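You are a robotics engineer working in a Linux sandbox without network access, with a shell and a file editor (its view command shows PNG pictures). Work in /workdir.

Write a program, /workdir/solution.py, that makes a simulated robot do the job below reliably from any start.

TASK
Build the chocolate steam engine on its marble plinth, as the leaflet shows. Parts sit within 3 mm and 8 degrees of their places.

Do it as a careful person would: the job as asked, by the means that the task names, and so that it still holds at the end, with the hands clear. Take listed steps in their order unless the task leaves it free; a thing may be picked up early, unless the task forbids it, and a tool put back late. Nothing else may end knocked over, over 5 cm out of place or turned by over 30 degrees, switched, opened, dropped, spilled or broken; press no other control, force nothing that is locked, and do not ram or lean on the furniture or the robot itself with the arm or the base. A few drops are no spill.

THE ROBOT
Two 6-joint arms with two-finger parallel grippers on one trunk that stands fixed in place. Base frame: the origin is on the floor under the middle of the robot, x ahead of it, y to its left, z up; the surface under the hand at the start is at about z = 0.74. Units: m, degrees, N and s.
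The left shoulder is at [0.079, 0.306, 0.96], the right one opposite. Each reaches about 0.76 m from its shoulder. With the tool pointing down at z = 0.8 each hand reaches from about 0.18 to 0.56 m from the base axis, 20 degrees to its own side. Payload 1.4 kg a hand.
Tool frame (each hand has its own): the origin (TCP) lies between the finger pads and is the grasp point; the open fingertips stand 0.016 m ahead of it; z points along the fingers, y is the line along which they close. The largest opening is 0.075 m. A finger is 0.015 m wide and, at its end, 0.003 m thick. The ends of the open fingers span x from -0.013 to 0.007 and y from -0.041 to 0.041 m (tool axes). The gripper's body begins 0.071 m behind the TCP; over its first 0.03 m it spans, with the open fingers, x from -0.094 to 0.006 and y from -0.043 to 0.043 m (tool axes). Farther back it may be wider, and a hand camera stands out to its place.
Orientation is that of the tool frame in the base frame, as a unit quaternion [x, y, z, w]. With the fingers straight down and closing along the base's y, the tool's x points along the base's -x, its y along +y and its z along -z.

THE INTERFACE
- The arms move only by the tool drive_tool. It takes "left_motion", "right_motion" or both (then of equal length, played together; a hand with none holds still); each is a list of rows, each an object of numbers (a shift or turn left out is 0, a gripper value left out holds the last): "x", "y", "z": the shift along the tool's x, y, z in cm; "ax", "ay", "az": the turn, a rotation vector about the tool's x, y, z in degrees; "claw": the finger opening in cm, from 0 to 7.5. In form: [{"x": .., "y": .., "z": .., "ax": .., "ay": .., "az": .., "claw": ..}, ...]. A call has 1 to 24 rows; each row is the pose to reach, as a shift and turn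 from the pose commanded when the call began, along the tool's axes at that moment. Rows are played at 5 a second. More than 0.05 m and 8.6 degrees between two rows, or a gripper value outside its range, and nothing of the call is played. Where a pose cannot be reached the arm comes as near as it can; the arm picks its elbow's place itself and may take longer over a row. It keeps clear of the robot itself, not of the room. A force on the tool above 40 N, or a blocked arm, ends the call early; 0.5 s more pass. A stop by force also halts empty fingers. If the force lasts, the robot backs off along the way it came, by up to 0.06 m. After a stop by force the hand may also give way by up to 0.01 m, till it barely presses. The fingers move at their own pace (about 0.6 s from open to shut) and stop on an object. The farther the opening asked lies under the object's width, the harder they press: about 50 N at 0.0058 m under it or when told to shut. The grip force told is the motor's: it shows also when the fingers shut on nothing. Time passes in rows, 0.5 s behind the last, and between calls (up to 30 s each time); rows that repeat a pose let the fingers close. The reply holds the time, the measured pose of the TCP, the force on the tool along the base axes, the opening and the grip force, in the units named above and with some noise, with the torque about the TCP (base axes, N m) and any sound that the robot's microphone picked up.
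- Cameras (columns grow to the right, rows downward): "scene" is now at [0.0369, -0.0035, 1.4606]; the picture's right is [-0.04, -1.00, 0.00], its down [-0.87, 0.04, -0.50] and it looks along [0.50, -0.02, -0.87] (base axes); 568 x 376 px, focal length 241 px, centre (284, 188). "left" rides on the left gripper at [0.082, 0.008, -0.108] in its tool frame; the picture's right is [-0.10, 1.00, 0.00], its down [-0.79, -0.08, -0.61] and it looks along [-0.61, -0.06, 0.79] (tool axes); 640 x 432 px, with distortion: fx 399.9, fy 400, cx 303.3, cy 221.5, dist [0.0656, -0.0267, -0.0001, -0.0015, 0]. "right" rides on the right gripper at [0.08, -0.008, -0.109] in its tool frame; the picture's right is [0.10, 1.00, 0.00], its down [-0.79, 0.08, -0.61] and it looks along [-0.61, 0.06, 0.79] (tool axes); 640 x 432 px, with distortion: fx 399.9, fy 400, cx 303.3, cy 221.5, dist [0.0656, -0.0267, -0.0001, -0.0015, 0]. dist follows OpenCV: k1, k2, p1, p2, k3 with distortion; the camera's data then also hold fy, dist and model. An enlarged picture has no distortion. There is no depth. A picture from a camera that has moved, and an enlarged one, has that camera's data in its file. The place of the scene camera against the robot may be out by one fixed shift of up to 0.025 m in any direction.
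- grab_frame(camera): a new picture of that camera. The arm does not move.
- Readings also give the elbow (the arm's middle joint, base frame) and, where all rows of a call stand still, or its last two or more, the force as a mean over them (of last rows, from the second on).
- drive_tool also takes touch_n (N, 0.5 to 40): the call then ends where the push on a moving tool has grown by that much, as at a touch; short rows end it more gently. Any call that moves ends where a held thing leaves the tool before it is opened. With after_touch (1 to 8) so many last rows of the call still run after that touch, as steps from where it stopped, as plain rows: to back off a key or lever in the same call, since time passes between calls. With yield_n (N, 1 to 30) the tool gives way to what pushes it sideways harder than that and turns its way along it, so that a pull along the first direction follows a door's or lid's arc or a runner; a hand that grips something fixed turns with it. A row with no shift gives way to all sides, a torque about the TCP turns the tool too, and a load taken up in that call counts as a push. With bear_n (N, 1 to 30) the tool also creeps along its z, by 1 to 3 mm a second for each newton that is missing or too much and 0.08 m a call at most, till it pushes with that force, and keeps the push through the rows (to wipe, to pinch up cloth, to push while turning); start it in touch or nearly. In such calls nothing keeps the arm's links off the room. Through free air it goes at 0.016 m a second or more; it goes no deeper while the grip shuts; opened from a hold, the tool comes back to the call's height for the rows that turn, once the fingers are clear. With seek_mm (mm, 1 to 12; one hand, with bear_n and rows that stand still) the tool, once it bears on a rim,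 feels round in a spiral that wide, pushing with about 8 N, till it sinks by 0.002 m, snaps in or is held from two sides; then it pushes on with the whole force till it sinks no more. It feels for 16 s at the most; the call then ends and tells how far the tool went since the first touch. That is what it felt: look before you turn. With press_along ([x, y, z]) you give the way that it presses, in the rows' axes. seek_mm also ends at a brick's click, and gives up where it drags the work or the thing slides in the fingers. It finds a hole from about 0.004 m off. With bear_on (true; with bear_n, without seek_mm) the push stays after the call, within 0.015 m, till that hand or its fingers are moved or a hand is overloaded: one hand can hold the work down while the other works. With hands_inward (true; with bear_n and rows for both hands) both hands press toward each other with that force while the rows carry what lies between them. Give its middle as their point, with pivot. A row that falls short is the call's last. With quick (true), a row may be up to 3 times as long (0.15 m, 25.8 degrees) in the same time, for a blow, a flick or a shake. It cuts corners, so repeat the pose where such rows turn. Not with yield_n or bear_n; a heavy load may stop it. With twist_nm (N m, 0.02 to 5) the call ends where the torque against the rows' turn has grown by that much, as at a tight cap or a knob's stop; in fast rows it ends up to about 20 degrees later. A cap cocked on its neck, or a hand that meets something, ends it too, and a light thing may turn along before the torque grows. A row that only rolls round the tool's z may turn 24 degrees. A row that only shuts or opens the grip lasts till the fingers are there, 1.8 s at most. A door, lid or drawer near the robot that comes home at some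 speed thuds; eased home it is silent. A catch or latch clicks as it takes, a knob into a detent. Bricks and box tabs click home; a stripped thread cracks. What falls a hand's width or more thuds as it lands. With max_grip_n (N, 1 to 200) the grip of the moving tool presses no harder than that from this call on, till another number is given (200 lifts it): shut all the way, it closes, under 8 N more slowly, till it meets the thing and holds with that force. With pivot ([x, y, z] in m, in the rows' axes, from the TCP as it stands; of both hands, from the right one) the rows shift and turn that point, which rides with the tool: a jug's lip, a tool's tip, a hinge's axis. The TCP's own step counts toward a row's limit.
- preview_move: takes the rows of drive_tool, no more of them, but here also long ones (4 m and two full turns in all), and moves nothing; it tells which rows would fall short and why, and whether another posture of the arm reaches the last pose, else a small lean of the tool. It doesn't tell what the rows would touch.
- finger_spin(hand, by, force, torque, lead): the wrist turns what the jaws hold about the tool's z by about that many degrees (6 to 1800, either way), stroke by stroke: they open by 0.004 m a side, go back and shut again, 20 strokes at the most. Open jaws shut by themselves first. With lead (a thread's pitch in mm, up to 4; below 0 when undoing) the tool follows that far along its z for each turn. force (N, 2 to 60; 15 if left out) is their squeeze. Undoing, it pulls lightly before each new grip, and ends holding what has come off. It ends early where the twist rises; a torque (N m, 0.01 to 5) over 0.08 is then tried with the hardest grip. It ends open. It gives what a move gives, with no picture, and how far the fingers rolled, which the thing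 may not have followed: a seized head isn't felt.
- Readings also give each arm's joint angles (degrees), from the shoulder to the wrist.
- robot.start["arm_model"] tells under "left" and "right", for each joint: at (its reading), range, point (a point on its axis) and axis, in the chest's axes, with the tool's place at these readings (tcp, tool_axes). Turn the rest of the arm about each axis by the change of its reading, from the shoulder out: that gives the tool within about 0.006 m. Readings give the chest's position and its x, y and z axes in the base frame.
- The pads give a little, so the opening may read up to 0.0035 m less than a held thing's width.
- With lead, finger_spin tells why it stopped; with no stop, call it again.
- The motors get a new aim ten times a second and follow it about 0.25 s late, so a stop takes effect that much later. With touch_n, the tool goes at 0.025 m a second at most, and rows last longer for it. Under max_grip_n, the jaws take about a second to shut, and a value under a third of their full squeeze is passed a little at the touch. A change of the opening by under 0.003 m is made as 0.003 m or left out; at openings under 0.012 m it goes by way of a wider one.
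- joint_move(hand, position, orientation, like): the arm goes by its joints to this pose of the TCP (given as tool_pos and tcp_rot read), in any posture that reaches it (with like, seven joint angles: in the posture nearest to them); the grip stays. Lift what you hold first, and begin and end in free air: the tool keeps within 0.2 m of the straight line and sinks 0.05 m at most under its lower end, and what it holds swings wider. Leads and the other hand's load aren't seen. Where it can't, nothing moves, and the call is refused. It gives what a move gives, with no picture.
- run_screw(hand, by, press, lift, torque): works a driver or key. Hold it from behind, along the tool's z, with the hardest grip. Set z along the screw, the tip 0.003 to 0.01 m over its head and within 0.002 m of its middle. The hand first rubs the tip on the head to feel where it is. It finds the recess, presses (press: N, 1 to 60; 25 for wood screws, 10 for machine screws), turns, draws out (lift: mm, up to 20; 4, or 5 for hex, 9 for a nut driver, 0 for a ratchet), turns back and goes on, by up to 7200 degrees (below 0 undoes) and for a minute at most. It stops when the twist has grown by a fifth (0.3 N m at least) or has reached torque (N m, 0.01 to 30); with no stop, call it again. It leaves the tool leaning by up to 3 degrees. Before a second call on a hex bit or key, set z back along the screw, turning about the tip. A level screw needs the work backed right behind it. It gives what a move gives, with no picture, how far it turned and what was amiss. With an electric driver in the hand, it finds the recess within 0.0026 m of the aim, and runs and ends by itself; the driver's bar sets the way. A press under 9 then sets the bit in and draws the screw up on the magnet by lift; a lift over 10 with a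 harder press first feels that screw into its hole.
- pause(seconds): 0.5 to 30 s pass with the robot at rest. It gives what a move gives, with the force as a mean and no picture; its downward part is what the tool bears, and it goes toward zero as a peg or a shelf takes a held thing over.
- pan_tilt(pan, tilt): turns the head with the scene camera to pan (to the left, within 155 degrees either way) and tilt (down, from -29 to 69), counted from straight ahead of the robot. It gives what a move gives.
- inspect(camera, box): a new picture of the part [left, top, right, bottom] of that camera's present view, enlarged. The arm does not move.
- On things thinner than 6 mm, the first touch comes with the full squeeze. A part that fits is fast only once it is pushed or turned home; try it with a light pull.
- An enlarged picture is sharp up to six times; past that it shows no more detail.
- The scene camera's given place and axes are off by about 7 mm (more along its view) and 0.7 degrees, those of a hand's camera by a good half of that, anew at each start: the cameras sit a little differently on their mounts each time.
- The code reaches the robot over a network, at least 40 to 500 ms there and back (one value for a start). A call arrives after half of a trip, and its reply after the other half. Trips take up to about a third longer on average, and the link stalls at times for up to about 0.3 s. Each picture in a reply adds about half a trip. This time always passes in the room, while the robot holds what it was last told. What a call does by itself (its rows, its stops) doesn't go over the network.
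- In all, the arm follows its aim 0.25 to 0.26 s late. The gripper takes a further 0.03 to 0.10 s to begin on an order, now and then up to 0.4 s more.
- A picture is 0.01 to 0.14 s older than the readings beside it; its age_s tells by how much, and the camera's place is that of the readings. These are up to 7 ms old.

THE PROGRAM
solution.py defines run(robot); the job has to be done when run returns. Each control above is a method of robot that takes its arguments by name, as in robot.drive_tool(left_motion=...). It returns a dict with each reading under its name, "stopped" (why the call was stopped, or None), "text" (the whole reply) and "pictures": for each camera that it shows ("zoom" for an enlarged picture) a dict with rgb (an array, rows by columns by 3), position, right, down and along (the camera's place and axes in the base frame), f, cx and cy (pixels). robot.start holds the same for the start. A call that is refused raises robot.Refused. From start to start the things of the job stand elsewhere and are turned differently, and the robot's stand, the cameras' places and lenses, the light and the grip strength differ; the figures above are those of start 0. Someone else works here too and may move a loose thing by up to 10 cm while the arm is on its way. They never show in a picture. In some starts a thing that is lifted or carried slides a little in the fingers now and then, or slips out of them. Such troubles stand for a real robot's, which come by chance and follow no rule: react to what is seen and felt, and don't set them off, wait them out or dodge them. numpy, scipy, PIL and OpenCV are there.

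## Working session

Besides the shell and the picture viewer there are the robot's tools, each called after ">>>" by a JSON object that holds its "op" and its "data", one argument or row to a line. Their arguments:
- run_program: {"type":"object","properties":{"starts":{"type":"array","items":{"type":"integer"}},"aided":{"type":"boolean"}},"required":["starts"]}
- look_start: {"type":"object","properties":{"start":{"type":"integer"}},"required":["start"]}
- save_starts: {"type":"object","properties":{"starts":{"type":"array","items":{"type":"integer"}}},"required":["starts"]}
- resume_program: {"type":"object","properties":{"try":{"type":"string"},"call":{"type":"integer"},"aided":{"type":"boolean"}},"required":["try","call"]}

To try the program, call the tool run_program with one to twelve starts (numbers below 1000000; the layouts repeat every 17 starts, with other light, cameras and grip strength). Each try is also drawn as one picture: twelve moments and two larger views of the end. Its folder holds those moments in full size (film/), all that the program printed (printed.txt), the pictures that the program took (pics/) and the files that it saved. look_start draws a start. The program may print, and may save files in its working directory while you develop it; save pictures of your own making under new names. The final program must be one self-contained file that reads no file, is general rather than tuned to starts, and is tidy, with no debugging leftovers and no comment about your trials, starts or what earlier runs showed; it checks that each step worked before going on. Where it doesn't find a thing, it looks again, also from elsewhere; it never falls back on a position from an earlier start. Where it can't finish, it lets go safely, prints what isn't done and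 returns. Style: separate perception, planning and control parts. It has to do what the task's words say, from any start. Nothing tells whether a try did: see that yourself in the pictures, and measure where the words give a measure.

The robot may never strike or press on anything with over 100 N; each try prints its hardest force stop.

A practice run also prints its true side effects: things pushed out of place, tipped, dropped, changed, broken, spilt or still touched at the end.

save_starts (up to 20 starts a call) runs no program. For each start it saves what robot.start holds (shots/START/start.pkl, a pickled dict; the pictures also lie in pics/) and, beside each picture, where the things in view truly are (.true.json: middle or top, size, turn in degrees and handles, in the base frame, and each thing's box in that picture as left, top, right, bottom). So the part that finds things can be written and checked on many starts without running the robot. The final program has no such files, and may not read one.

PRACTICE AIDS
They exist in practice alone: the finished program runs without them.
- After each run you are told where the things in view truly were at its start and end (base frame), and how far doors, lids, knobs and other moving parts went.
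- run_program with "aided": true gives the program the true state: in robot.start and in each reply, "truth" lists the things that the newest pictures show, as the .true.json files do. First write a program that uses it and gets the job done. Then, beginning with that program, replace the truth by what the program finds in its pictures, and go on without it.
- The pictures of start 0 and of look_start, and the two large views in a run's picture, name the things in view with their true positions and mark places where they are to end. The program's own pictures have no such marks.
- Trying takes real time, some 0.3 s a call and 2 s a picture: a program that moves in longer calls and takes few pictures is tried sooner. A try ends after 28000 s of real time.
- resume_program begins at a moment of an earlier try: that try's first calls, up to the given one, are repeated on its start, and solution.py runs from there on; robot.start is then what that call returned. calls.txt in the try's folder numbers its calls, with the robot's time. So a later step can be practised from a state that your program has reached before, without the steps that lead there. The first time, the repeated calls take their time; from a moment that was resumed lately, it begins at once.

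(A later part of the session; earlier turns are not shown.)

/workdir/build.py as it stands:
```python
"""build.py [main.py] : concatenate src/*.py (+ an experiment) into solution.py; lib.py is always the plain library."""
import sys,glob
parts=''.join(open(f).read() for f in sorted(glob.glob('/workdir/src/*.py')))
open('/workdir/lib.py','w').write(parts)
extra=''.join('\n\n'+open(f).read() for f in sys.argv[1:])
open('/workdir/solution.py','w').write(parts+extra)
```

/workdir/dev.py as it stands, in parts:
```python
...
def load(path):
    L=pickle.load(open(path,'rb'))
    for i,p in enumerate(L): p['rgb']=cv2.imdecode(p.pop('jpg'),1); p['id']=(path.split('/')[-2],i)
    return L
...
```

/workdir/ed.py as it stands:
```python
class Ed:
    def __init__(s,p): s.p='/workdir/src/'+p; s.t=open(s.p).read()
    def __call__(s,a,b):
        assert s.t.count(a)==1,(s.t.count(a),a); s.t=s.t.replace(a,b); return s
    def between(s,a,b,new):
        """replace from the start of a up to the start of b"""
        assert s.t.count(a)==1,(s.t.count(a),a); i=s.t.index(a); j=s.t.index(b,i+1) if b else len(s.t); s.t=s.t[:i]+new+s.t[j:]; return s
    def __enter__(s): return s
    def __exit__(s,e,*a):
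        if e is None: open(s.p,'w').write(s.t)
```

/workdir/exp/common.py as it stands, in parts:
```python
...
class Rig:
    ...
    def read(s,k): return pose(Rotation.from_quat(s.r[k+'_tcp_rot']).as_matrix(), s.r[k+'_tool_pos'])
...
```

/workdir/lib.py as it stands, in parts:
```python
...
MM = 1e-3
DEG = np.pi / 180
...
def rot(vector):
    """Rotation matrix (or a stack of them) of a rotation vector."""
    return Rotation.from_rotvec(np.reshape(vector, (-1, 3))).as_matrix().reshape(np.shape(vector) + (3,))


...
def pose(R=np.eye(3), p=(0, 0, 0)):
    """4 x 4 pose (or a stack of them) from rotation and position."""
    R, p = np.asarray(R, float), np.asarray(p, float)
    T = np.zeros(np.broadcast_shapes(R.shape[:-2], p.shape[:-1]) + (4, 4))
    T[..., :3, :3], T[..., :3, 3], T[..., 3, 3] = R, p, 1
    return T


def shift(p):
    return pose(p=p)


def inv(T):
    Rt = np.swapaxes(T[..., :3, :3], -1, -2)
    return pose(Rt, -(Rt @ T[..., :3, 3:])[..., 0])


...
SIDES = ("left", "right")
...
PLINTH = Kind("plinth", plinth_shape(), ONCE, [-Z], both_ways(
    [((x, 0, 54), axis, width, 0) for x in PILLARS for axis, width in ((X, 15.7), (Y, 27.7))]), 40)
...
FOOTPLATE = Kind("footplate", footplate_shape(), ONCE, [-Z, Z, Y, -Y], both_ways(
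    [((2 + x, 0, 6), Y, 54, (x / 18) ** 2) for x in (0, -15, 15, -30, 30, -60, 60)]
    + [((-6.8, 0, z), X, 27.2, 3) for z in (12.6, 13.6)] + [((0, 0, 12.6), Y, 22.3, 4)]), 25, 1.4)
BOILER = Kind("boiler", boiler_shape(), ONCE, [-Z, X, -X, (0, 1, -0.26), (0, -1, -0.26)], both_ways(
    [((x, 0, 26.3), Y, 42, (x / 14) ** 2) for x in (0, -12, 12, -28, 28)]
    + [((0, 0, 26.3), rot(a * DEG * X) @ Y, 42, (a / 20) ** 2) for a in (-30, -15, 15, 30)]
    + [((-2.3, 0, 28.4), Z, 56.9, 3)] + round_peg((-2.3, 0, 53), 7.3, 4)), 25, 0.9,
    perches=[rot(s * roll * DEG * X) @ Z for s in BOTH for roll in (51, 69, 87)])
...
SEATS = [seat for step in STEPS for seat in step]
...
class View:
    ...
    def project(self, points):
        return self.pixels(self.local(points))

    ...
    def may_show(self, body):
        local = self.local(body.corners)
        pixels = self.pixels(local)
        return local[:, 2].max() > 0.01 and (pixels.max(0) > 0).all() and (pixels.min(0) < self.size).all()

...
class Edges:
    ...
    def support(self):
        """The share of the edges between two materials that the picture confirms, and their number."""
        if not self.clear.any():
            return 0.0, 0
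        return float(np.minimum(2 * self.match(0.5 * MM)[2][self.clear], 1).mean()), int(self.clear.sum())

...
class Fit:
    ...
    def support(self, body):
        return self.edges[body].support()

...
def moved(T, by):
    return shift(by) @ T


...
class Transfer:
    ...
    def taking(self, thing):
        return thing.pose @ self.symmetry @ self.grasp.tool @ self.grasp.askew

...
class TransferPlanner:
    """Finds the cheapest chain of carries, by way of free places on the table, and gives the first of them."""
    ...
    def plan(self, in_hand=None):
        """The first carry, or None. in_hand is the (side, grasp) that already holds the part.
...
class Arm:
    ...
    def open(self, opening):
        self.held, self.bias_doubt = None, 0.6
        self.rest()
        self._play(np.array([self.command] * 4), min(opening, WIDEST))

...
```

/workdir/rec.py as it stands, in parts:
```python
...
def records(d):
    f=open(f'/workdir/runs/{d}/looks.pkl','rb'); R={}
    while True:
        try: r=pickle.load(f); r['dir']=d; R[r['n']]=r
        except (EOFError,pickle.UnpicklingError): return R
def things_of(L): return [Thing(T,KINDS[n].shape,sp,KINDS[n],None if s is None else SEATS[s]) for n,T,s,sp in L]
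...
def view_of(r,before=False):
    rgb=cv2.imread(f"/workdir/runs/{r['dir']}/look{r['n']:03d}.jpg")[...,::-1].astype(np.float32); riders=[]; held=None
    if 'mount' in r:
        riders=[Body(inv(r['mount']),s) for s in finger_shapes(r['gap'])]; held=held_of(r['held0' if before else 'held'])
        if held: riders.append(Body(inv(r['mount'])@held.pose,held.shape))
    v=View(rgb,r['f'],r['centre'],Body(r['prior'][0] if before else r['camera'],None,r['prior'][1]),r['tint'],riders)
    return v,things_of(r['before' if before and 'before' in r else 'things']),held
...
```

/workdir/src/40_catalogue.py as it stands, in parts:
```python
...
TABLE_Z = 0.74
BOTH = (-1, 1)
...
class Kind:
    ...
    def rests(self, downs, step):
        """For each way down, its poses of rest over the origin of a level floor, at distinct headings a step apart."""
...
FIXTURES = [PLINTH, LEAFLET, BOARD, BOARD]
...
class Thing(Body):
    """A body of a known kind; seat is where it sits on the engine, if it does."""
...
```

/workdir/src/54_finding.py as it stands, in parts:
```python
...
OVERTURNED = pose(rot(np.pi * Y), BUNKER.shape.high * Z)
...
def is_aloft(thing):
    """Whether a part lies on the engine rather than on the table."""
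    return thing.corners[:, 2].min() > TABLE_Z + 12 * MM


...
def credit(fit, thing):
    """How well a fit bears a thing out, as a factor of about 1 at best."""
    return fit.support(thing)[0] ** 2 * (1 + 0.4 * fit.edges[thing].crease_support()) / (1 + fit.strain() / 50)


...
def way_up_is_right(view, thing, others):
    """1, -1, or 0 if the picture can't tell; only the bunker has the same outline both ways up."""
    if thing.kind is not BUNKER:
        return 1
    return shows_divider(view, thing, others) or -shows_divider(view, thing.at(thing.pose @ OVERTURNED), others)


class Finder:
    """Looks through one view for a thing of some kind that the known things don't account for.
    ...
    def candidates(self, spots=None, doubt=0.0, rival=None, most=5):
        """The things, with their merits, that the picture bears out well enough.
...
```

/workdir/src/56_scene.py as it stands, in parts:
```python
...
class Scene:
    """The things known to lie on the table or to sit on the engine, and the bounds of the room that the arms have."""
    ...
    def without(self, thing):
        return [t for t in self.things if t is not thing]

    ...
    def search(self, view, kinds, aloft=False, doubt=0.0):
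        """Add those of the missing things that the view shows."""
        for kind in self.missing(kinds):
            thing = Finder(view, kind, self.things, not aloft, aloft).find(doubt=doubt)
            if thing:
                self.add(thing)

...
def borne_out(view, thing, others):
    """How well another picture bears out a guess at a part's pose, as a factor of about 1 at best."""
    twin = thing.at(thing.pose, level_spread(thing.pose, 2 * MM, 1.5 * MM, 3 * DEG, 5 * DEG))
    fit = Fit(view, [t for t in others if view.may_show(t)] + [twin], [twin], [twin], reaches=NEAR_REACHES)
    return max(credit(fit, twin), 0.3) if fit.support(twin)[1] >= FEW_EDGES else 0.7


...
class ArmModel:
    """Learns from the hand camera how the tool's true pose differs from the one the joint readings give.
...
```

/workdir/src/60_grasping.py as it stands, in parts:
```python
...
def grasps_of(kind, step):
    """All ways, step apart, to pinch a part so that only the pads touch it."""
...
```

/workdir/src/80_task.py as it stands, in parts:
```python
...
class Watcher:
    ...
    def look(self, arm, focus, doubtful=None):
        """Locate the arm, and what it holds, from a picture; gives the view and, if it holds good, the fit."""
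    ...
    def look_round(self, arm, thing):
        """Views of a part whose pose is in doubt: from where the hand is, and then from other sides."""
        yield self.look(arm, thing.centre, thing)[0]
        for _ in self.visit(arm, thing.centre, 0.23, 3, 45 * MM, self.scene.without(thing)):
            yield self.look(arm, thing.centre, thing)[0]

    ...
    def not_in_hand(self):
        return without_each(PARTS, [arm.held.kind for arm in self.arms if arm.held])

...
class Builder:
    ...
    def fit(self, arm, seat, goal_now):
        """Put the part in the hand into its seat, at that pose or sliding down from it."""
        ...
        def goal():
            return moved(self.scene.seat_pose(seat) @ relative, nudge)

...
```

```bash
cd /workdir && cat > tmp/e.py <<'EOF'
exec(open('/workdir/ed.py').read())
with Ed('54_finding.py') as R:
    R('''        self.view, self.kind, self.aloft, self.known = view, kind, aloft, [t for t in known if view.may_show(t)]
''','''        self.view, self.kind, self.aloft, self.propped = view, kind, aloft, propped
        self.known = [t for t in known if view.may_show(t)]
''')
    R('''        return likely * area * credit(fit, thing), *fit.support(thing)''','''        return likely * (0.7 if self.propped else 1) * area * credit(fit, thing), *fit.support(thing)''')
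    R('''"""Whether a find is more than a shadow; among the engine's parts it takes more to be sure of that."""''','''"""Whether a find is more than a shadow; in odd places and attitudes it takes more to be sure of that."""''')
    R('''        if self.aloft:
            return count > 2''','''        if self.aloft or self.propped:
            return count > 2''')
    R('''if tried >= 6 and (found or self.aloft):''','''if tried >= 6 and (found or self.aloft or self.propped):''')
with Ed('56_scene.py') as R:
    R('''    def search(self, view, kinds, aloft=False, doubt=0.0):''','''    def search(self, view, kinds, aloft=False, propped=False, doubt=0.0):''')
    R('''Finder(view, kind, self.things, not aloft, aloft).find''','''Finder(view, kind, self.things, not aloft, aloft, propped).find''')
with Ed('80_task.py') as R:
    R.between('''    def identify(self''','''            if merits:
''','''    @staticmethod
    def _rival_poses(view, earlier, thing, others):
        """The ways in which a part may lie, as things with their merits, by this view and the earlier ones."""
        near, aloft = [view.project(thing.centre)], is_aloft(thing)
        finder = Finder(view, thing.kind, others, aloft=aloft)
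        merits = finder.candidates(near, rival=thing, most=10) or finder.candidates()
        if earlier and all(borne_out(view, guess, others) < 0.5 for guess in merits):
            merits |= Finder(view, thing.kind, others, aloft=aloft, propped=True).candidates(near, most=10)
        for guess in merits:
            if sum(way_up_is_right(each, guess, others) for each in earlier + [view]) < 0:
                guess.pose = guess.pose @ OVERTURNED
            merits[guess] *= np.prod([borne_out(old, guess, others) for old in earlier])
        return merits

    def identify(self, arm, thing):
        """Look at a loose part with an open mind, till it is plain how it lies; it may also have been moved."""
        others, earlier, seen = self.scene.without(thing), [], False
        for view in self.look_round(arm, thing):
            merits = self._rival_poses(view, earlier, thing, others)
            earlier.append(view)
''')
    R('''                self.scene.search(self.look(arm, target)[0], [k for k in self.not_in_hand() if k is kind])
''','''                view = self.look(arm, target)[0]
                for propped in (False, True):
                    self.scene.search(view, [k for k in self.not_in_hand() if k is kind], propped=propped)
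''')
EOF
python3 tmp/e.py && python3 build.py && cat > tmp/t.py <<'EOF'
from rec import *
R=records('029_start73')
for n in (49,55,56,58,59):
    v,T,h=view_of(R[n]); b=[t for t in view_of(R[n],True)[1] if t.kind is BOILER][0]; others=[t for t in T if t.kind is not BOILER]
    for p in (0,1):
        t0=time.time(); F=Finder(v,BOILER,others,propped=p); m=F.candidates([v.project(b.centre)],most=10)
        print(n,p,round(time.time()-t0,1),[(round(x*1e6),t.pose[2,:3].round(2),(t.centre*1e3).round()) for t,x in sorted(m.items(),key=lambda e:-e[1])][:3])
        if n==56 and not p: best=max(m,key=m.get)
from sim import state_of
s=pickle.load(open('runs/029_start73/state0338.pkl','rb'))
sc=Scene(); sc.things=[t for t in things_of(s['things']) if t.kind is not BOILER]+[best]
models=[]
for side in SIDES:
    m=ArmModel(side); a=s['arms'][side]; m.state,m.covariance,m.mount,m.last_q=a[:4]; models.append(m)
for k in range(4):
    t0=time.time(); p=TransferPlanner(sc,models,best,[SEATS[4]],regrasps=k).plan()
    print(p and (p.side,p.cost,p.taking_cost,p.grasp.width,p.seat is not None,p.goal[2,:3].round(2),p.goal[:3,3].round(2),p.taking(best)[:3,1:3].T.round(2)),time.time()-t0)
    if not p or p.seat: break
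    best.pose=p.goal
EOF
python3 -c "exec(open('tmp/t.py').read())"
```

```text
49 0 3.5 [(1057, array([-0.05,  0.76, -0.64]), array([648., 267., 762.]))]
49 1 38.9 []
55 0 1.3 [(1512, array([-0.05,  0.75, -0.65]), array([647., 269., 762.]))]
55 1 8.6 [(1095, array([-0.05,  0.75, -0.66]), array([647., 268., 762.]))]
56 0 1.4 [(4070, array([-0.05,  0.75, -0.66]), array([646., 267., 761.])), (1333, array([-0.05,  0.95, -0.31]), array([647., 267., 762.]))]
56 1 4.7 [(2296, array([-0.05,  0.75, -0.66]), array([646., 267., 762.]))]
58 0 3.6 []
58 1 46.9 []
59 0 1.4 [(3771, array([-0.05,  0.75, -0.66]), array([646., 267., 760.]))]
59 1 4.8 [(2223, array([-0.05,  0.75, -0.66]), array([646., 267., 761.]))]Traceback (most recent call last):
  File "<string>", line 1, in <module>
    exec(open('tmp/t.py').read())
    ~~~~^^^^^^^^^^^^^^^^^^^^^^^^^
  File "<string>", line 16, in <module>
  File "/workdir/lib.py", line 1882, in plan
    grasps = grasps_of(self.kind, step * DEG)
  File "/workdir/lib.py", line 1627, in grasps_of
    risks = 3 * np.maximum(1 - overlap(kind.shape, point, axis, width, tools) / (12 * MM), 0) ** 2
                               ~~~~~~~^^^^^^^^^^^^^^^^^^^^^^^^^^^^^^^^^^^^^^^
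  File "/workdir/lib.py", line 1611, in overlap
    margins.append((pad @ ways).max(0) - (apply(inv(tools), face) @ ways).min(1))
                                         ~~~~~~~~~~~~~~~~~~~~~~~~~~~~~~~~~~~~^^^
    return umr_minimum(a, axis, None, out, keepdims, initial, where)
ValueError: zero-size array to reduction operation minimum which has no identity
```

```bash
cd /workdir && cat > tmp/e.py <<'EOF'
exec(open('/workdir/ed.py').read())
with Ed('60_grasping.py') as R:
    R('''        pieces = [p for p in shape.pieces if np.maximum(p.low - contact, contact - p.high).max() < 8 * MM]
''','''        apart = {p: np.maximum(p.low - contact, contact - p.high).max(initial=0) for p in shape.pieces}
        pieces = [p for p in apart if apart[p] < min(apart.values()) + 8 * MM]
''')
with Ed('40_catalogue.py') as R:
    R('''    + [((-2.3, 0, 28.4), Z, 56.9, 3)] + round_peg''','''    + [((-17.4, 2.4 * s, 22.2), rot(-60 * s * DEG * X) @ Y, 51.4, 3) for s in BOTH]
    + [((-2.3, 0, 28.4), Z, 56.9, 4)] + round_peg''')
EOF
python3 tmp/e.py && python3 build.py && cat > tmp/t.py <<'EOF'
from rec import *
from collections import Counter
print(Counter((round(g.width*1e3),round(g.cost-g.cost%1)) for g in grasps_of(BOILER,15*DEG)))
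s=pickle.load(open('runs/029_start73/state0338.pkl','rb'))
models=[]
for side in SIDES:
    m=ArmModel(side); a=s['arms'][side]; m.state,m.covariance,m.mount,m.last_q=a[:4]; models.append(m)
for roll,yaw,at in ((51,92,(.647,.267)),(51,0,(.4,.3)),(78,45,(.35,-.1)),(105,92,(.647,.267)),(105,0,(.4,.3))):
    rest=next(BOILER.rests([rot(-roll*DEG*X)@Z],90*DEG))[0]
    best=Thing(pose(rot(yaw*DEG*Z),[*at,TABLE_Z])@rest,BOILER.shape,kind=BOILER); print('roll',roll,yaw,at,best.pose[2,:3])
    sc=Scene(); sc.things=[t for t in things_of(s['things']) if t.kind is not BOILER and (t.kind in FIXTURES or t.seat or np.linalg.norm(t.centre-best.centre)>.1)]+[best]
    for k in range(4):
        t0=time.time(); p=TransferPlanner(sc,models,best,[SEATS[4]],regrasps=k).plan()
        print('  ',p and (p.side,round(p.cost,1),round(p.taking_cost,1),round(p.grasp.width*1e3),p.seat is not None,p.goal[2,:3].round(2),p.goal[:2,3].round(2),'closing/along z',p.taking(best)[2,1:3].round(2)),round(time.time()-t0))
        if not p or p.seat: break
        best.pose=p.goal
EOF
python3 -c "exec(open('tmp/t.py').read())"
```

```text
Counter({(42, 0): 748, (42, 4): 302, (42, 1): 192, (57, 4): 192, (7, 4): 108, (42, 2): 80, (51, 3): 70})
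roll 51 92 (0.647, 0.267) [ 0.   -0.78 -0.63]
   ('left', 17.7, 1.4, 51, False, array([-1.,  0.,  0.]), array([0.3 , 0.38]), 'closing/along z', array([-0.31, -0.84])) 24
   ('left', 4.3, 1.4, 42, True, array([ 0.01, -0.  ,  1.  ]), array([ 0.5 , -0.01]), 'closing/along z', array([ 0.  , -0.71])) 0
roll 51 0 (0.4, 0.3) [ 0.   -0.78 -0.63]
   ('left', 15.6, 1.1, 51, False, array([-1.,  0.,  0.]), array([0.29, 0.33]), 'closing/along z', array([-0.16, -0.7 ])) 18
   ('left', 3.7, 2.1, 42, True, array([ 0.01, -0.  ,  1.  ]), array([ 0.5 , -0.01]), 'closing/along z', array([ 0. , -0.5])) 0
roll 78 45 (0.35, -0.1) [ 0.   -0.98 -0.21]
   ('right', 13.8, 1.3, 7, False, array([0., 0., 1.]), array([0.47, 0.21]), 'closing/along z', array([-0.  , -0.85])) 6
   ('left', 1.0, 0.2, 42, True, array([ 0.01, -0.  ,  1.  ]), array([ 0.5 , -0.01]), 'closing/along z', array([ 0.26, -0.93])) 0
roll 105 92 (0.647, 0.267) [ 0.   -0.97  0.26]
   ('left', 9.0, 3.7, 7, True, array([ 0.01, -0.  ,  1.  ]), array([ 0.5 , -0.01]), 'closing/along z', array([-0.48, -0.64])) 2
roll 105 0 (0.4, 0.3) [ 0.   -0.97  0.26]
   ('left', 7.5, 2.1, 7, True, array([ 0.01, -0.  ,  1.  ]), array([ 0.5 , -0.01]), 'closing/along z', array([-0.  , -0.71])) 2
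```

```bash
cd /workdir && for d in runs/028_* runs/029_*; do awk -v d=$(basename $d) '/PLAN truffle in hand/ && /seat1[12]/ {p=$0; on=1} on&&/LOWERED/ {l=l" | "$3" "$4" "$5" "$6" "$7" "$8} on&&/SEATED .* truffle/ {sub(/.*-> /,"",p); s=$0; sub(/.*SEATED/,"",s); print d, p, l, "=>", s; on=0; l=""}' $d/log.txt; done | sed 's/cost [0-9./]* //; s/ [0-9]*s  / /' | cut -c1-170
```

```text
028_start18 l w19 seat11 (446,109,853) 1v yaw-136 | LOWERED True [-0.3 -0.1 0.2] 0.4 =>  True truffle [-1.2 -0.7 0.] 0.3
028_start18 l w20 seat12 (446,84,855) 1v yaw134 | LOWERED True [0.6 -0.1 0.7] 0.1 =>  True truffle [-1. 0.7 0.] 0.3
028_start21 l w19 seat11 (654,161,853) 31v yaw-70 | True [-0.1 -1. -2.9] 0.4  =>  True truffle [1. -1.2 0.1] 0.3
028_start21 l w20 seat12 (672,153,853) 44v yaw125 | True [-0.4 -0.4 0.4] 0.4  =>  True truffle [0.3 -0.6 0.] 0.2
028_start40 r w20 seat12 (559,26,852) 43v yaw-97 | LOWERED True [0.5 1.3 -2.4] 0.4 =>  True truffle [0.8 0.6 0.1] 0.1
028_start40 l w19 seat11 (557,59,858) 29v yaw173 | LOWERED True [-0.1 0.2 -3.6] 0.3 =>  True truffle [0.3 -0.4 0.1] 0.1
028_start43 l w18 seat12 (481,184,853) 28v yaw-99 | LOWERED True [0.7 0. 0.3] 0.1 =>  True truffle [0.5 0.5 -0.1] 0.1
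028_start43 l w19 seat11 (485,156,855) 1v yaw141 | LOWERED True [0.8 0.1 0.7] 0.2 =>  True truffle [0.8 0.3 -0.] 0.2
028_start45 l w19 seat11 (372,71,851) 28v yaw-136 | LOWERED True [-0.3 -0.2 -0.2] 0.8 =>  True truffle [1.2 -0.9 -0.] 0.2
028_start45 r w19 seat12 (348,89,852) 45v yaw-17 | LOWERED True [-0.6 -0.1 1.9] 0.9 =>  True truffle [-1. 0.6 0.1] 0.1
028_start46 r w19 seat11 (336,61,855) 1v yaw131 | LOWERED True [0.9 -0.1 -1.9] 0.3 =>  True truffle [1.7 0.7 -0.] 0.1
028_start46 r w19 seat12 (364,54,854) 30v yaw131 | LOWERED True [0.2 -1. -1.] 0.0 =>  True truffle [0.5 -1.1 -0.] 0.2
028_start54 l w18 seat12 (470,153,855) 2v yaw-143 | LOWERED True [-0.3 -0.1 -1.] 1.1 =>  True truffle [0.2 -0.7 0.] 0.1
028_start54 l w20 seat11 (476,128,856) 1v yaw127 | LOWERED True [-0.2 0. -0.4] 0.5 =>  True truffle [0.6 -1.1 0.1] 0.2
029_start19 r w20 seat11 (450,172,848) 68v yaw179 | True [0.1 -0.1 1.7] 0.1  =>  True truffle [-0.1 -1.4 0.1] 0.5
029_start19 l w19 seat12 (487,174,853) 2v yaw-135 | True [-0.4 0.8 -0.7] 0.2  =>  True truffle [-2.1 1.4 0.] 0.3
029_start24 l w19 seat11 (564,60,853) 30v yaw-91 | LOWERED True [-1.1 1.6 -1.9] 0.5 =>  True truffle [-3.1 -0.5 -0.3] 0.5
029_start24 l w19 seat12 (563,29,862) 29v yaw178 | True [0.6 -0.1 -1.1] 1.0  =>  True truffle [0.6 -0. -0.] 0.2
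029_start25 l w20 seat12 (469,205,852) 1v yaw146 | LOWERED True [0. -0.4 0.6] 0.2 =>  True truffle [-1. 0.4 -0.] 0.1
029_start25 l w19 seat11 (474,231,852) 14v yaw-124 | LOWERED True [-0.9 0.1 -0.3] 0.2 =>  True truffle [-1.7 -1. -0.1] 0.1
029_start34 r w19 seat12 (496,-142,852) 1v yaw112 | LOWERED True [-0.4 -0.2 -1.2] 0.2 =>  True truffle [-2.1 -0.6 0.] 0.1
029_start34 r w20 seat11 (473,-141,857) 0v yaw142 | LOWERED True [0.9 -0.8 -2.5] 0.2 =>  True truffle [0.7 -1. -0.1] 0.1
029_start47 r w20 seat12 (457,39,854) 29v yaw117 | LOWERED True [-0.7 -0.5 -1.] 0.2 =>  True truffle [0.1 0.1 0.] 0.1
029_start47 l w19 seat11 (457,67,855) 0v yaw-138 | LOWERED True [-0.3 0.6 -1.9] 0.2 =>  True truffle [-0.9 -0.3 -0.] 0.1
029_start49 r w17 seat11 (543,-120,853) 3v yaw87 | LOWERED True [-1.6 0.2 0.6] 0.5 =>  True truffle [-2.7 -0.4 -0.] 0.4
029_start49 r w19 seat12 (518,-131,852) 65v yaw87 | LOWERED True [-0.8 -0.5 1.4] 0.1 =>  True truffle [1.2 0.2 0.] 0.2
029_start50 l w19 seat11 (470,98,853) 14v yaw-88 | True [-0.5 -0.3 0.5] 0.2  =>  True truffle [-0.8 0.5 0.] 0.3
029_start50 r w19 seat12 (452,75,855) 30v yaw-178 | True [-1.9 -0.2 1.9] 0.8  =>  True truffle [-1.2 0.6 0.] 0.1
```

```bash
cd /workdir && cat > tmp/t.py <<'EOF'
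from rec import *
import glob,os
def nominal(seat): 
    T=shift(np.array(seat.place)*MM)
    return T if seat.carrier is PLINTH else nominal(next(s for s in SEATS if s.kind is seat.carrier))@T
for d in sorted(glob.glob('/workdir/runs/02[89]_*')):
    d=os.path.basename(d); R=records(d)
    if not R: continue
    L=[things_of(R[n]['things']) for n in sorted(R)[-6:]]
    if sum(t.seat is not None for t in L[-1])<14: continue
    s=''
    for k in (3,4,5,6,7,8,9,10,11,12,13):
        o=[(inv(nominal(SEATS[k]))@inv(next(t for t in T if t.kind is PLINTH).pose)@t.pose)[:2,3]*1e3 for T in L for t in T if t.seat is SEATS[k]]
        o=np.mean(o,0); s+=f' {SEATS[k].kind.name[:3]} {o[0]:4.1f},{o[1]:4.1f}'
    print(d[2:].replace('start',''),s)
EOF
python3 -c "exec(open('tmp/t.py').read())"
```

```text
8_18  foo  0.1, 0.5 boi -0.0, 0.2 bun  0.7, 1.1 cab  0.6, 0.1 lam  0.3, 0.1 fun  0.4, 0.4 ste -0.4, 0.9 san  0.4, 1.1 tru -0.3,25.4 tru -0.4,-22.9 roo  0.8, 0.1
8_21  foo  0.0, 0.4 boi  0.4, 1.1 bun -0.5, 1.3 cab -0.1, 0.3 lam  0.6, 0.1 fun  0.6, 0.9 ste  0.3, 0.2 san  0.9, 0.7 tru  0.6,24.9 tru -0.2,-23.9 roo  0.1,-0.3
8_40  foo  0.1,-0.0 boi  0.7, 1.0 bun  0.3,-1.0 cab -0.5, 0.2 lam  0.9, 0.6 fun  0.9, 1.4 ste  0.3, 1.8 san  0.1, 1.4 tru  0.7,23.7 tru  0.8,-25.7 roo -0.3, 0.8
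8_43  foo  0.3, 0.4 boi  1.4, 0.8 bun  0.3, 0.4 cab  1.1,-0.2 lam  1.1, 1.2 fun  2.3, 1.4 ste  2.1, 1.2 san  2.2, 1.1 tru  1.1, 0.7 tru  0.8, 1.4 roo  1.0, 0.5
8_45  foo -0.1, 0.7 boi  0.6,-0.2 bun  0.2, 1.7 cab -0.7, 0.3 lam  0.0,-0.2 fun  0.5,-0.2 ste  1.1,-0.2 san  0.5,-0.1 tru  1.3,25.1 tru -0.2,-22.9 roo -1.1, 0.7
8_46  foo  0.5, 0.4 boi  0.9,-0.5 bun -0.2, 1.8 cab  0.5, 1.6 lam  0.5,-1.8 fun  0.8,-0.3 ste  0.9, 0.2 san -0.5,-0.0 tru  1.9, 2.5 tru  0.1, 0.6 roo  0.7, 2.5
8_54  foo  0.3, 0.3 boi  0.8, 0.5 bun  0.4,-0.2 cab -0.2,-0.1 lam  0.1, 0.7 fun  1.2, 2.2 ste  1.3, 0.3 san  1.4, 0.2 tru  1.1,-0.4 tru  0.7,-0.6 roo  0.1, 0.3
9_19  foo  0.3, 0.9 boi  0.0, 0.9 bun  0.8, 1.4 cab  0.2, 0.9 lam  0.9, 0.7 fun -0.5, 0.9 ste -0.0, 1.5 san  0.7, 0.4 tru -0.5,25.4 tru -1.3,-24.0 roo  0.4, 0.7
9_24  foo -0.4,-0.1 boi -0.9,-0.2 bun -0.7,-0.6 cab -0.3,-0.8 lam  0.1, 1.3 fun -1.0,-0.1 ste -1.6, 0.2 san -1.6,-0.9 tru -3.4,23.6 tru -0.0,-25.0 roo -0.3,-1.3
9_25  foo  0.8,-0.0 boi  1.6,-1.4 bun  0.2, 2.8 cab  0.1, 1.4 lam  0.5,-2.8 fun  1.1,-2.5 ste  1.2,-1.2 san  1.2,-1.0 tru -2.4,27.0 tru -0.6,-21.8 roo  0.1, 0.8
9_34  foo  0.1,-0.8 boi  0.0,-1.4 bun -0.0,-1.3 cab  0.3,-0.3 lam -0.2,-0.8 fun -0.0,-1.5 ste  0.4,-1.3 san -0.6,-0.1 tru  1.3,-2.4 tru -2.2,-1.7 roo  0.5,-0.0
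9_47  foo  0.5, 0.2 boi  0.8,-0.0 bun  0.0, 1.8 cab  0.7, 0.2 lam -0.2,-1.3 fun  0.7, 0.4 ste  0.1, 0.1 san  0.7,-0.6 tru -0.7,25.4 tru -0.5,-23.5 roo  1.5,-0.6
9_49  foo  1.0,-0.5 boi  1.1,-1.1 bun  0.5, 0.4 cab  1.8,-0.4 lam  0.5,-1.8 fun  0.8,-0.9 ste  0.7,-1.3 san  1.4,-1.4 tru -1.4,24.9 tru  1.9,-23.9 roo  2.6,-1.1
9_50  foo  1.1,-0.3 boi  1.6,-0.3 bun  1.5, 1.0 cab  1.1, 0.2 lam  0.6,-1.4 fun  1.8,-0.1 ste  1.1,-0.0 san  1.5,-0.7 tru  0.9, 1.2 tru  0.5, 2.0 roo  1.0, 0.3
```

```bash
cd /workdir; ls shots/1000 shots/1000/pics; python3 -c "
import json,glob
j=json.load(open(glob.glob('shots/1000/pics/*scene*.true.json')[0])); print(json.dumps(j)[:1800])"; ls runs/029_start25 | grep -v -E "^look|^state"; ls runs/029_start25/film
```

```text
shots/1000:
pics
start.pkl

shots/1000/pics:
000_left.json
000_left.png
000_left.true.json
000_right.json
000_right.png
000_right.true.json
000_scene.json
000_scene.png
000_scene.true.json
{"time_s": 0.0, "things": [{"name": "marble track plinth", "centre": [0.49, 0.15, 0.774], "size": [0.25, 0.11, 0.069], "yaw": -90.0, "tilt": 0, "foot_top_z": [0.74, 0.809], "box": [245, 186, 330, 237]}, {"name": "chocolate wheelset", "centre": [0.289, 0.426, 0.757], "size": [0.034, 0.051, 0.034], "yaw": 137.0, "tilt": 0, "foot_top_z": [0.74, 0.774], "box": [168, 228, 185, 250]}, {"name": "chocolate wheelset", "centre": [0.64, 0.168, 0.757], "size": [0.034, 0.051, 0.034], "yaw": -150.0, "tilt": 0, "foot_top_z": [0.74, 0.774], "box": [288, 168, 304, 179]}, {"name": "chocolate wheelset", "centre": [0.37, 0.101, 0.757], "size": [0.034, 0.051, 0.034], "yaw": -87.0, "tilt": 0, "foot_top_z": [0.74, 0.774], "box": [284, 237, 300, 258]}, {"name": "chocolate footplate", "centre": [0.527, 0.435, 0.755], "size": [0.202, 0.054, 0.018], "yaw": -89.0, "tilt":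 0, "foot_top_z": [0.746, 0.764], "box": [182, 167, 243, 193]}, {"name": "chocolate boiler", "centre": [0.464, 0.623, 0.768], "size": [0.092, 0.042, 0.057], "yaw": -159.0, "tilt": 0, "foot_top_z": [0.74, 0.797], "box": [142, 163, 163, 191]}, {"name": "chocolate funnel", "centre": [0.574, 0.007, 0.758], "size": [0.026, 0.026, 0.037], "yaw": 88.0, "tilt": 0, "foot_top_z": [0.74, 0.777], "box": [334, 193, 343, 206]}, {"name": "steam dome", "centre": [0.403, 0.196, 0.751], "size": [0.023, 0.023, 0.022], "yaw": 133.0, "tilt": 0, "foot_top_z": [0.74, 0.762], "box": [261, 225, 269, 234]}, {"name": "sand dome", "centre": [0.387, -0.225, 0.748], "size": [0.018, 0.018, 0.017], "yaw": -16.0, "tilt": 0, "foot_top_z": [0.74, 0.757], "box": [404, 274, 413, 283]}, {"name": "chocolate lamp", "centre": [0.573, -0.269, 0.756], "size": [0.016, 0.016, 0.021], "yaw": -119.0, "tilt": 0, "foot_top_z": [0.746, 0.767], "box": [422, 221, 430, 228]}, {"name
calls.txt
film
film.png
log.txt
pics
printed.txt
solution.py
00_0s.png
01_39s.png
02_110s.png
03_157s.png
04_222s.png
05_349s.png
06_496s.png
07_724s.png
08_845s.png
09_1009s.png
10_1262s.png
11_1467s.png
```

View /workdir/runs/029_start25/film.png

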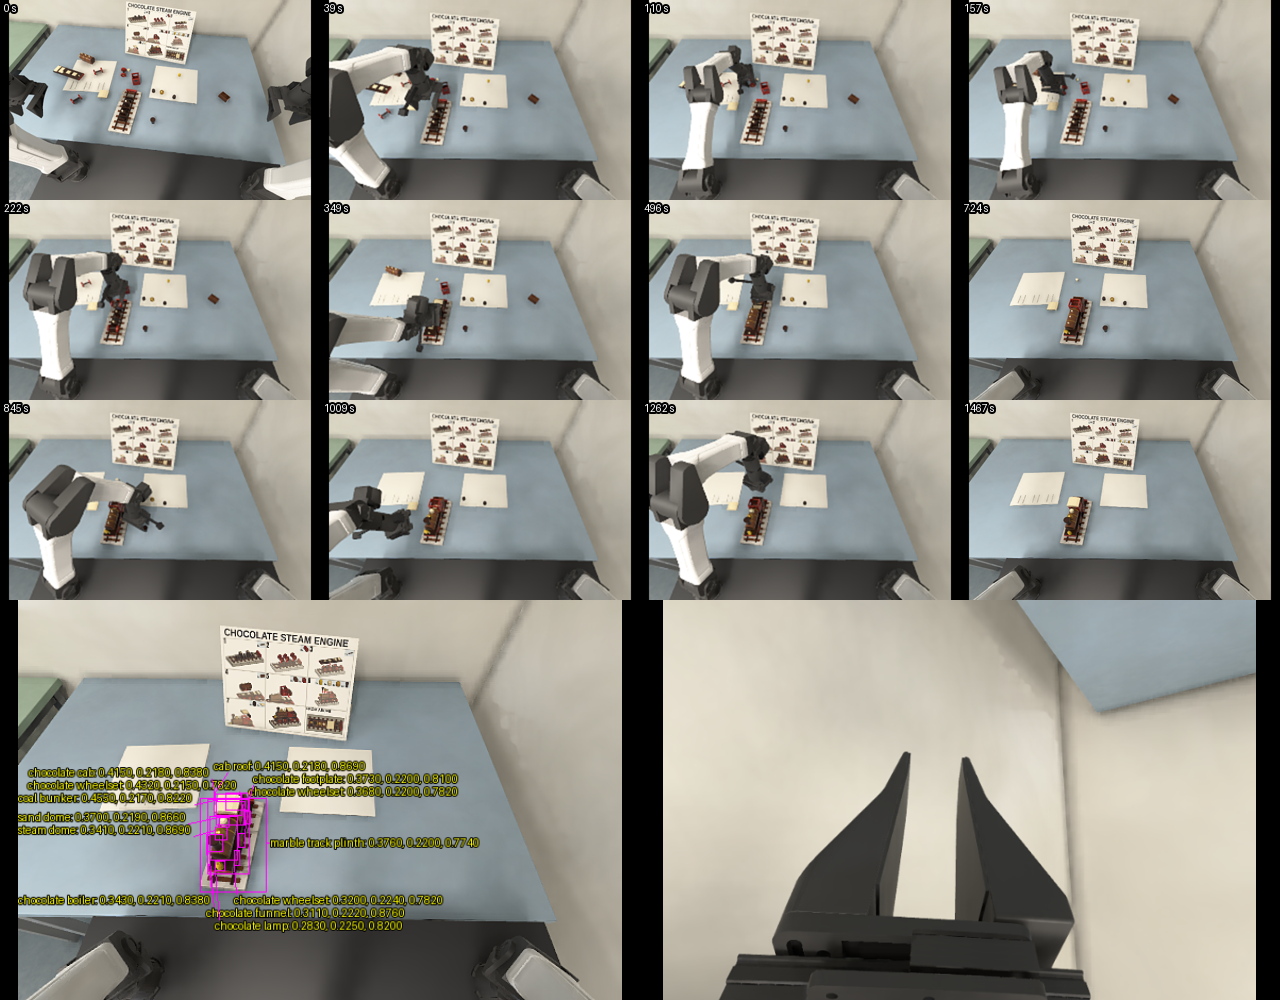

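```bash
cd /workdir && cat > tmp/t.py <<'EOF'
from rec import *
import glob,os
for d in sorted(glob.glob('/workdir/runs/02[489]_*')):
    d=os.path.basename(d); R=records(d)
    if not R: continue
    by={}
    for n in sorted(R):
        T=things_of(R[n]['things']); f=[t for t in T if t.kind is FOOTPLATE and t.seat]
        if not f or 'mount' not in R[n]: continue
        P=next(t for t in T if t.kind is PLINTH); 
        if np.linalg.norm(R[n]['camera'][:3,3]-P.centre)>.32: continue
        rel=inv(P.pose)@f[0].pose
        by.setdefault(sum(t.seat is not None for t in T),[]).append(np.degrees(np.arctan2(rel[1,0],rel[0,0])))
    low=[l for l in open(f'runs/{d}/log.txt') if 'SEATED True footplate' in l]
    print(d[2:].replace('start',''),' '.join(f'{np.median(by[k]):4.1f}' for k in sorted(by)),low and low[-1].split('footplate')[1].strip())
EOF
python3 -c "exec(open('tmp/t.py').read())"; for d in runs/028_* runs/029_*; do awk -v d=$(basename $d) '/PLAN footplate in hand/ && /seat3/ {p=$0; on=1} on&&/LOWERED/ {l=l" | "$3" "$4" "$5" "$6" "$7" "$8} on&&/SEATED .* footplate/ {sub(/.*-> /,"",p); s=$0; sub(/.*SEATED/,"",s); print d, p, l, "=>", s; on=0; l=""}' $d/log.txt; done | sed 's/cost [0-9./]* //; s/ [0-9]*s  / /' | cut -c1-170
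```

```text
4_10 -0.2 -0.1 -0.2 -0.7 -0.6 -0.7 -0.6 -0.8 -1.4 -1.6 -0.6 [-0.4 0.3 -0.1] 0.5
4_14  0.0  0.3  0.4  0.4  0.6  0.2  0.3  0.5  0.2  0.6  0.3 [0.3 0.6 0.1] 0.5
4_2 -0.0  0.1 -0.0 -0.1 -0.5 -0.4 -0.7 -0.5 -0.6 -0.4 -0.3 [1.2 -0.3 0.3] 0.5
4_37  0.1  0.1 -0.0  0.3  0.3  0.2  0.4  0.6  0.2  0.4  0.3 [1. 0.3 -0.] 0.7
4_39 -0.1  0.1  0.1  0.1  0.8  1.5  1.1  1.0  1.1  1.0  1.1 [-0.4 0.7 -0.1] 0.5
4_4  0.0 -0.2  0.0 -0.0 [0.6 0.2 0.1] 0.2
4_7  0.0  0.0 -0.4 -0.5 -0.4 -0.4 -0.4 -0.4 -1.1 -1.2 [0. 0.9 -0.1] 0.3
4_8  0.1  0.1  0.2  0.3  0.1 -0.0  0.0  0.4  0.1  0.4  0.2 [1.2 0. 0.] 0.4
8_18 -0.1 -0.0 -0.0 -0.0  0.2  0.2  0.2  0.3  0.1  0.4  0.3 [0.5 0.2 0.3] 0.3
8_21  0.1  0.0  0.3  0.2  0.0 -0.4 -0.3 -0.2 -0.2 -0.1  0.1 [0.6 0. -0.1] 0.5
8_40 -0.1 -0.1 -0.5 -0.2 -0.3 -0.3 -0.3 -0.3 -0.6 -0.2 -0.3 [1.1 0.1 0.3] 0.6
8_43 -0.2 -0.3 -0.4 -0.4 -0.4 -0.4 -0.4 -0.3 -0.5 -0.3 -0.3 [1.2 0.2 0.3] 0.7
8_45  0.2  0.3 -0.0  0.1  0.3  0.3  0.1  0.2  0.1  0.4  0.2 [-0.3 0.7 0.2] 0.5
8_46 -0.1  0.9  1.0  1.0  1.0  1.0  1.0  0.9  1.0  1.1  0.9 [0.6 -0.3 -0.2] 0.3
8_54 -0.1 -0.1 -0.2 -0.2 -0.2 -0.2 -0.3 -0.2 -0.2 -0.1 -0.1 [1.3 0.3 0.2] 0.7
9_19 -0.2 -0.1  0.1  0.2  0.2  0.2  0.1  0.3  0.1  0.3  0.2 [1.2 0.4 0.3] 0.2
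9_24 -0.0 -0.1  0.0 -0.1 -0.2 -0.2  0.2 -0.1 -0.3 -0.4 -0.6 [-0.6 -0.4 0.1] 0.4
9_25 -0.4 -0.4 -0.3 -0.2 -0.0 -0.0  1.2  1.4  1.5  1.4  1.5 [1.2 -0.4 0.2] 0.4
9_34 -0.0 -0.0 -0.0 -0.2 -0.4 -0.3  0.1 -0.4  0.0 -0.1 -0.1 [-0.4 -0.1 -0.1] 0.2
9_47  0.1  0.1  0.2  0.4  0.6  0.5  0.5  0.6  0.5  0.6  0.6 [0.6 0.2 0.2] 0.1
9_49  0.3  0.2 -0.1 -0.2 -0.3 -0.3  0.8  0.9  0.7  0.7  0.8 [0.1 0.6 0.] 0.2
9_50 -0.1 -0.3 -0.4 -0.5  0.6 -0.2  0.5  0.6  0.5  0.5  0.6 [0.5 -0.4 0.1] 0.1
9_73 -0.1 [-0.4 0.4 0.1] 0.4
028_start18 l w54 seat3 (365,98,820) 1v yaw179 | LOWERED True [0.4 0.3 1.1] 0.1 =>  True footplate [0.5 0.2 0.3] 0.3
028_start21 l w27 seat3 (623,72,828) 30v yaw156 | LOWERED True [0.6 -1.1 -0.] 0.6 =>  True footplate [0.6 0. -0.1] 0.5
028_start40 l w54 seat3 (478,56,818) 15v yaw174 | LOWERED True [2.1 -0.2 1.9] 0.1 =>  True footplate [1.1 0.1 0.3] 0.6
028_start43 l w54 seat3 (403,161,820) 1v yaw-174 | LOWERED True [0.8 0.3 1.] 0.2 =>  True footplate [1.2 0.2 0.3] 0.7
028_start45 l w54 seat3 (406,150,822) 1v yaw59 | LOWERED True [-0.2 0.4 0.2] 0.2 =>  True footplate [-0.3 0.7 0.2] 0.5
028_start46 l w54 seat3 (352,131,817) 45v yaw84 | LOWERED True [0.7 -0.2 -0.2] 0.3 =>  True footplate [0.6 -0.3 -0.2] 0.3
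028_start54 l w54 seat3 (398,132,820) 14v yaw-173 | LOWERED True [0.5 -0.1 1.3] 0.3 =>  True footplate [1.3 0.3 0.2] 0.7
029_start19 l w54 seat3 (479,117,817) 56v yaw92 | LOWERED True [0.5 0.4 -2.4] 0.4 =>  True footplate [1.2 0.4 0.3] 0.2
029_start24 l w54 seat3 (502,25,820) 15v yaw-167 | LOWERED True [-0.2 -0.4 0.1] 0.1 =>  True footplate [-0.6 -0.4 0.1] 0.4
029_start25 l w54 seat3 (366,223,818) 45v yaw175 | LOWERED True [-0. -0.2 0.8] 0.3 =>  True footplate [1.2 -0.4 0.2] 0.4
029_start34 l w54 seat3 (500,-40,818) 30v yaw82 | LOWERED True [-0.4 0.3 -0.2] 0.5 =>  True footplate [-0.4 -0.1 -0.1] 0.2
029_start47 l w54 seat3 (377,57,821) 0v yaw177 | LOWERED True [0.3 -0. 0.1] 0.3 =>  True footplate [0.6 0.2 0.2] 0.1
029_start49 l w54 seat3 (538,-14,820) 30v yaw-95 | LOWERED True [0.2 0.3 0.] 0.2 =>  True footplate [0.1 0.6 0.] 0.2
029_start50 l w54 seat3 (547,41,821) 15v yaw151 | LOWERED True [-0.2 0.2 0.8] 0.6 =>  True footplate [0.5 -0.4 0.1] 0.1
029_start73 l w54 seat3 (499,-39,821) 30v yaw88 | LOWERED True [-0.4 0.5 0.3] 0.2 =>  True footplate [-0.4 0.4 0.1] 0.4
```

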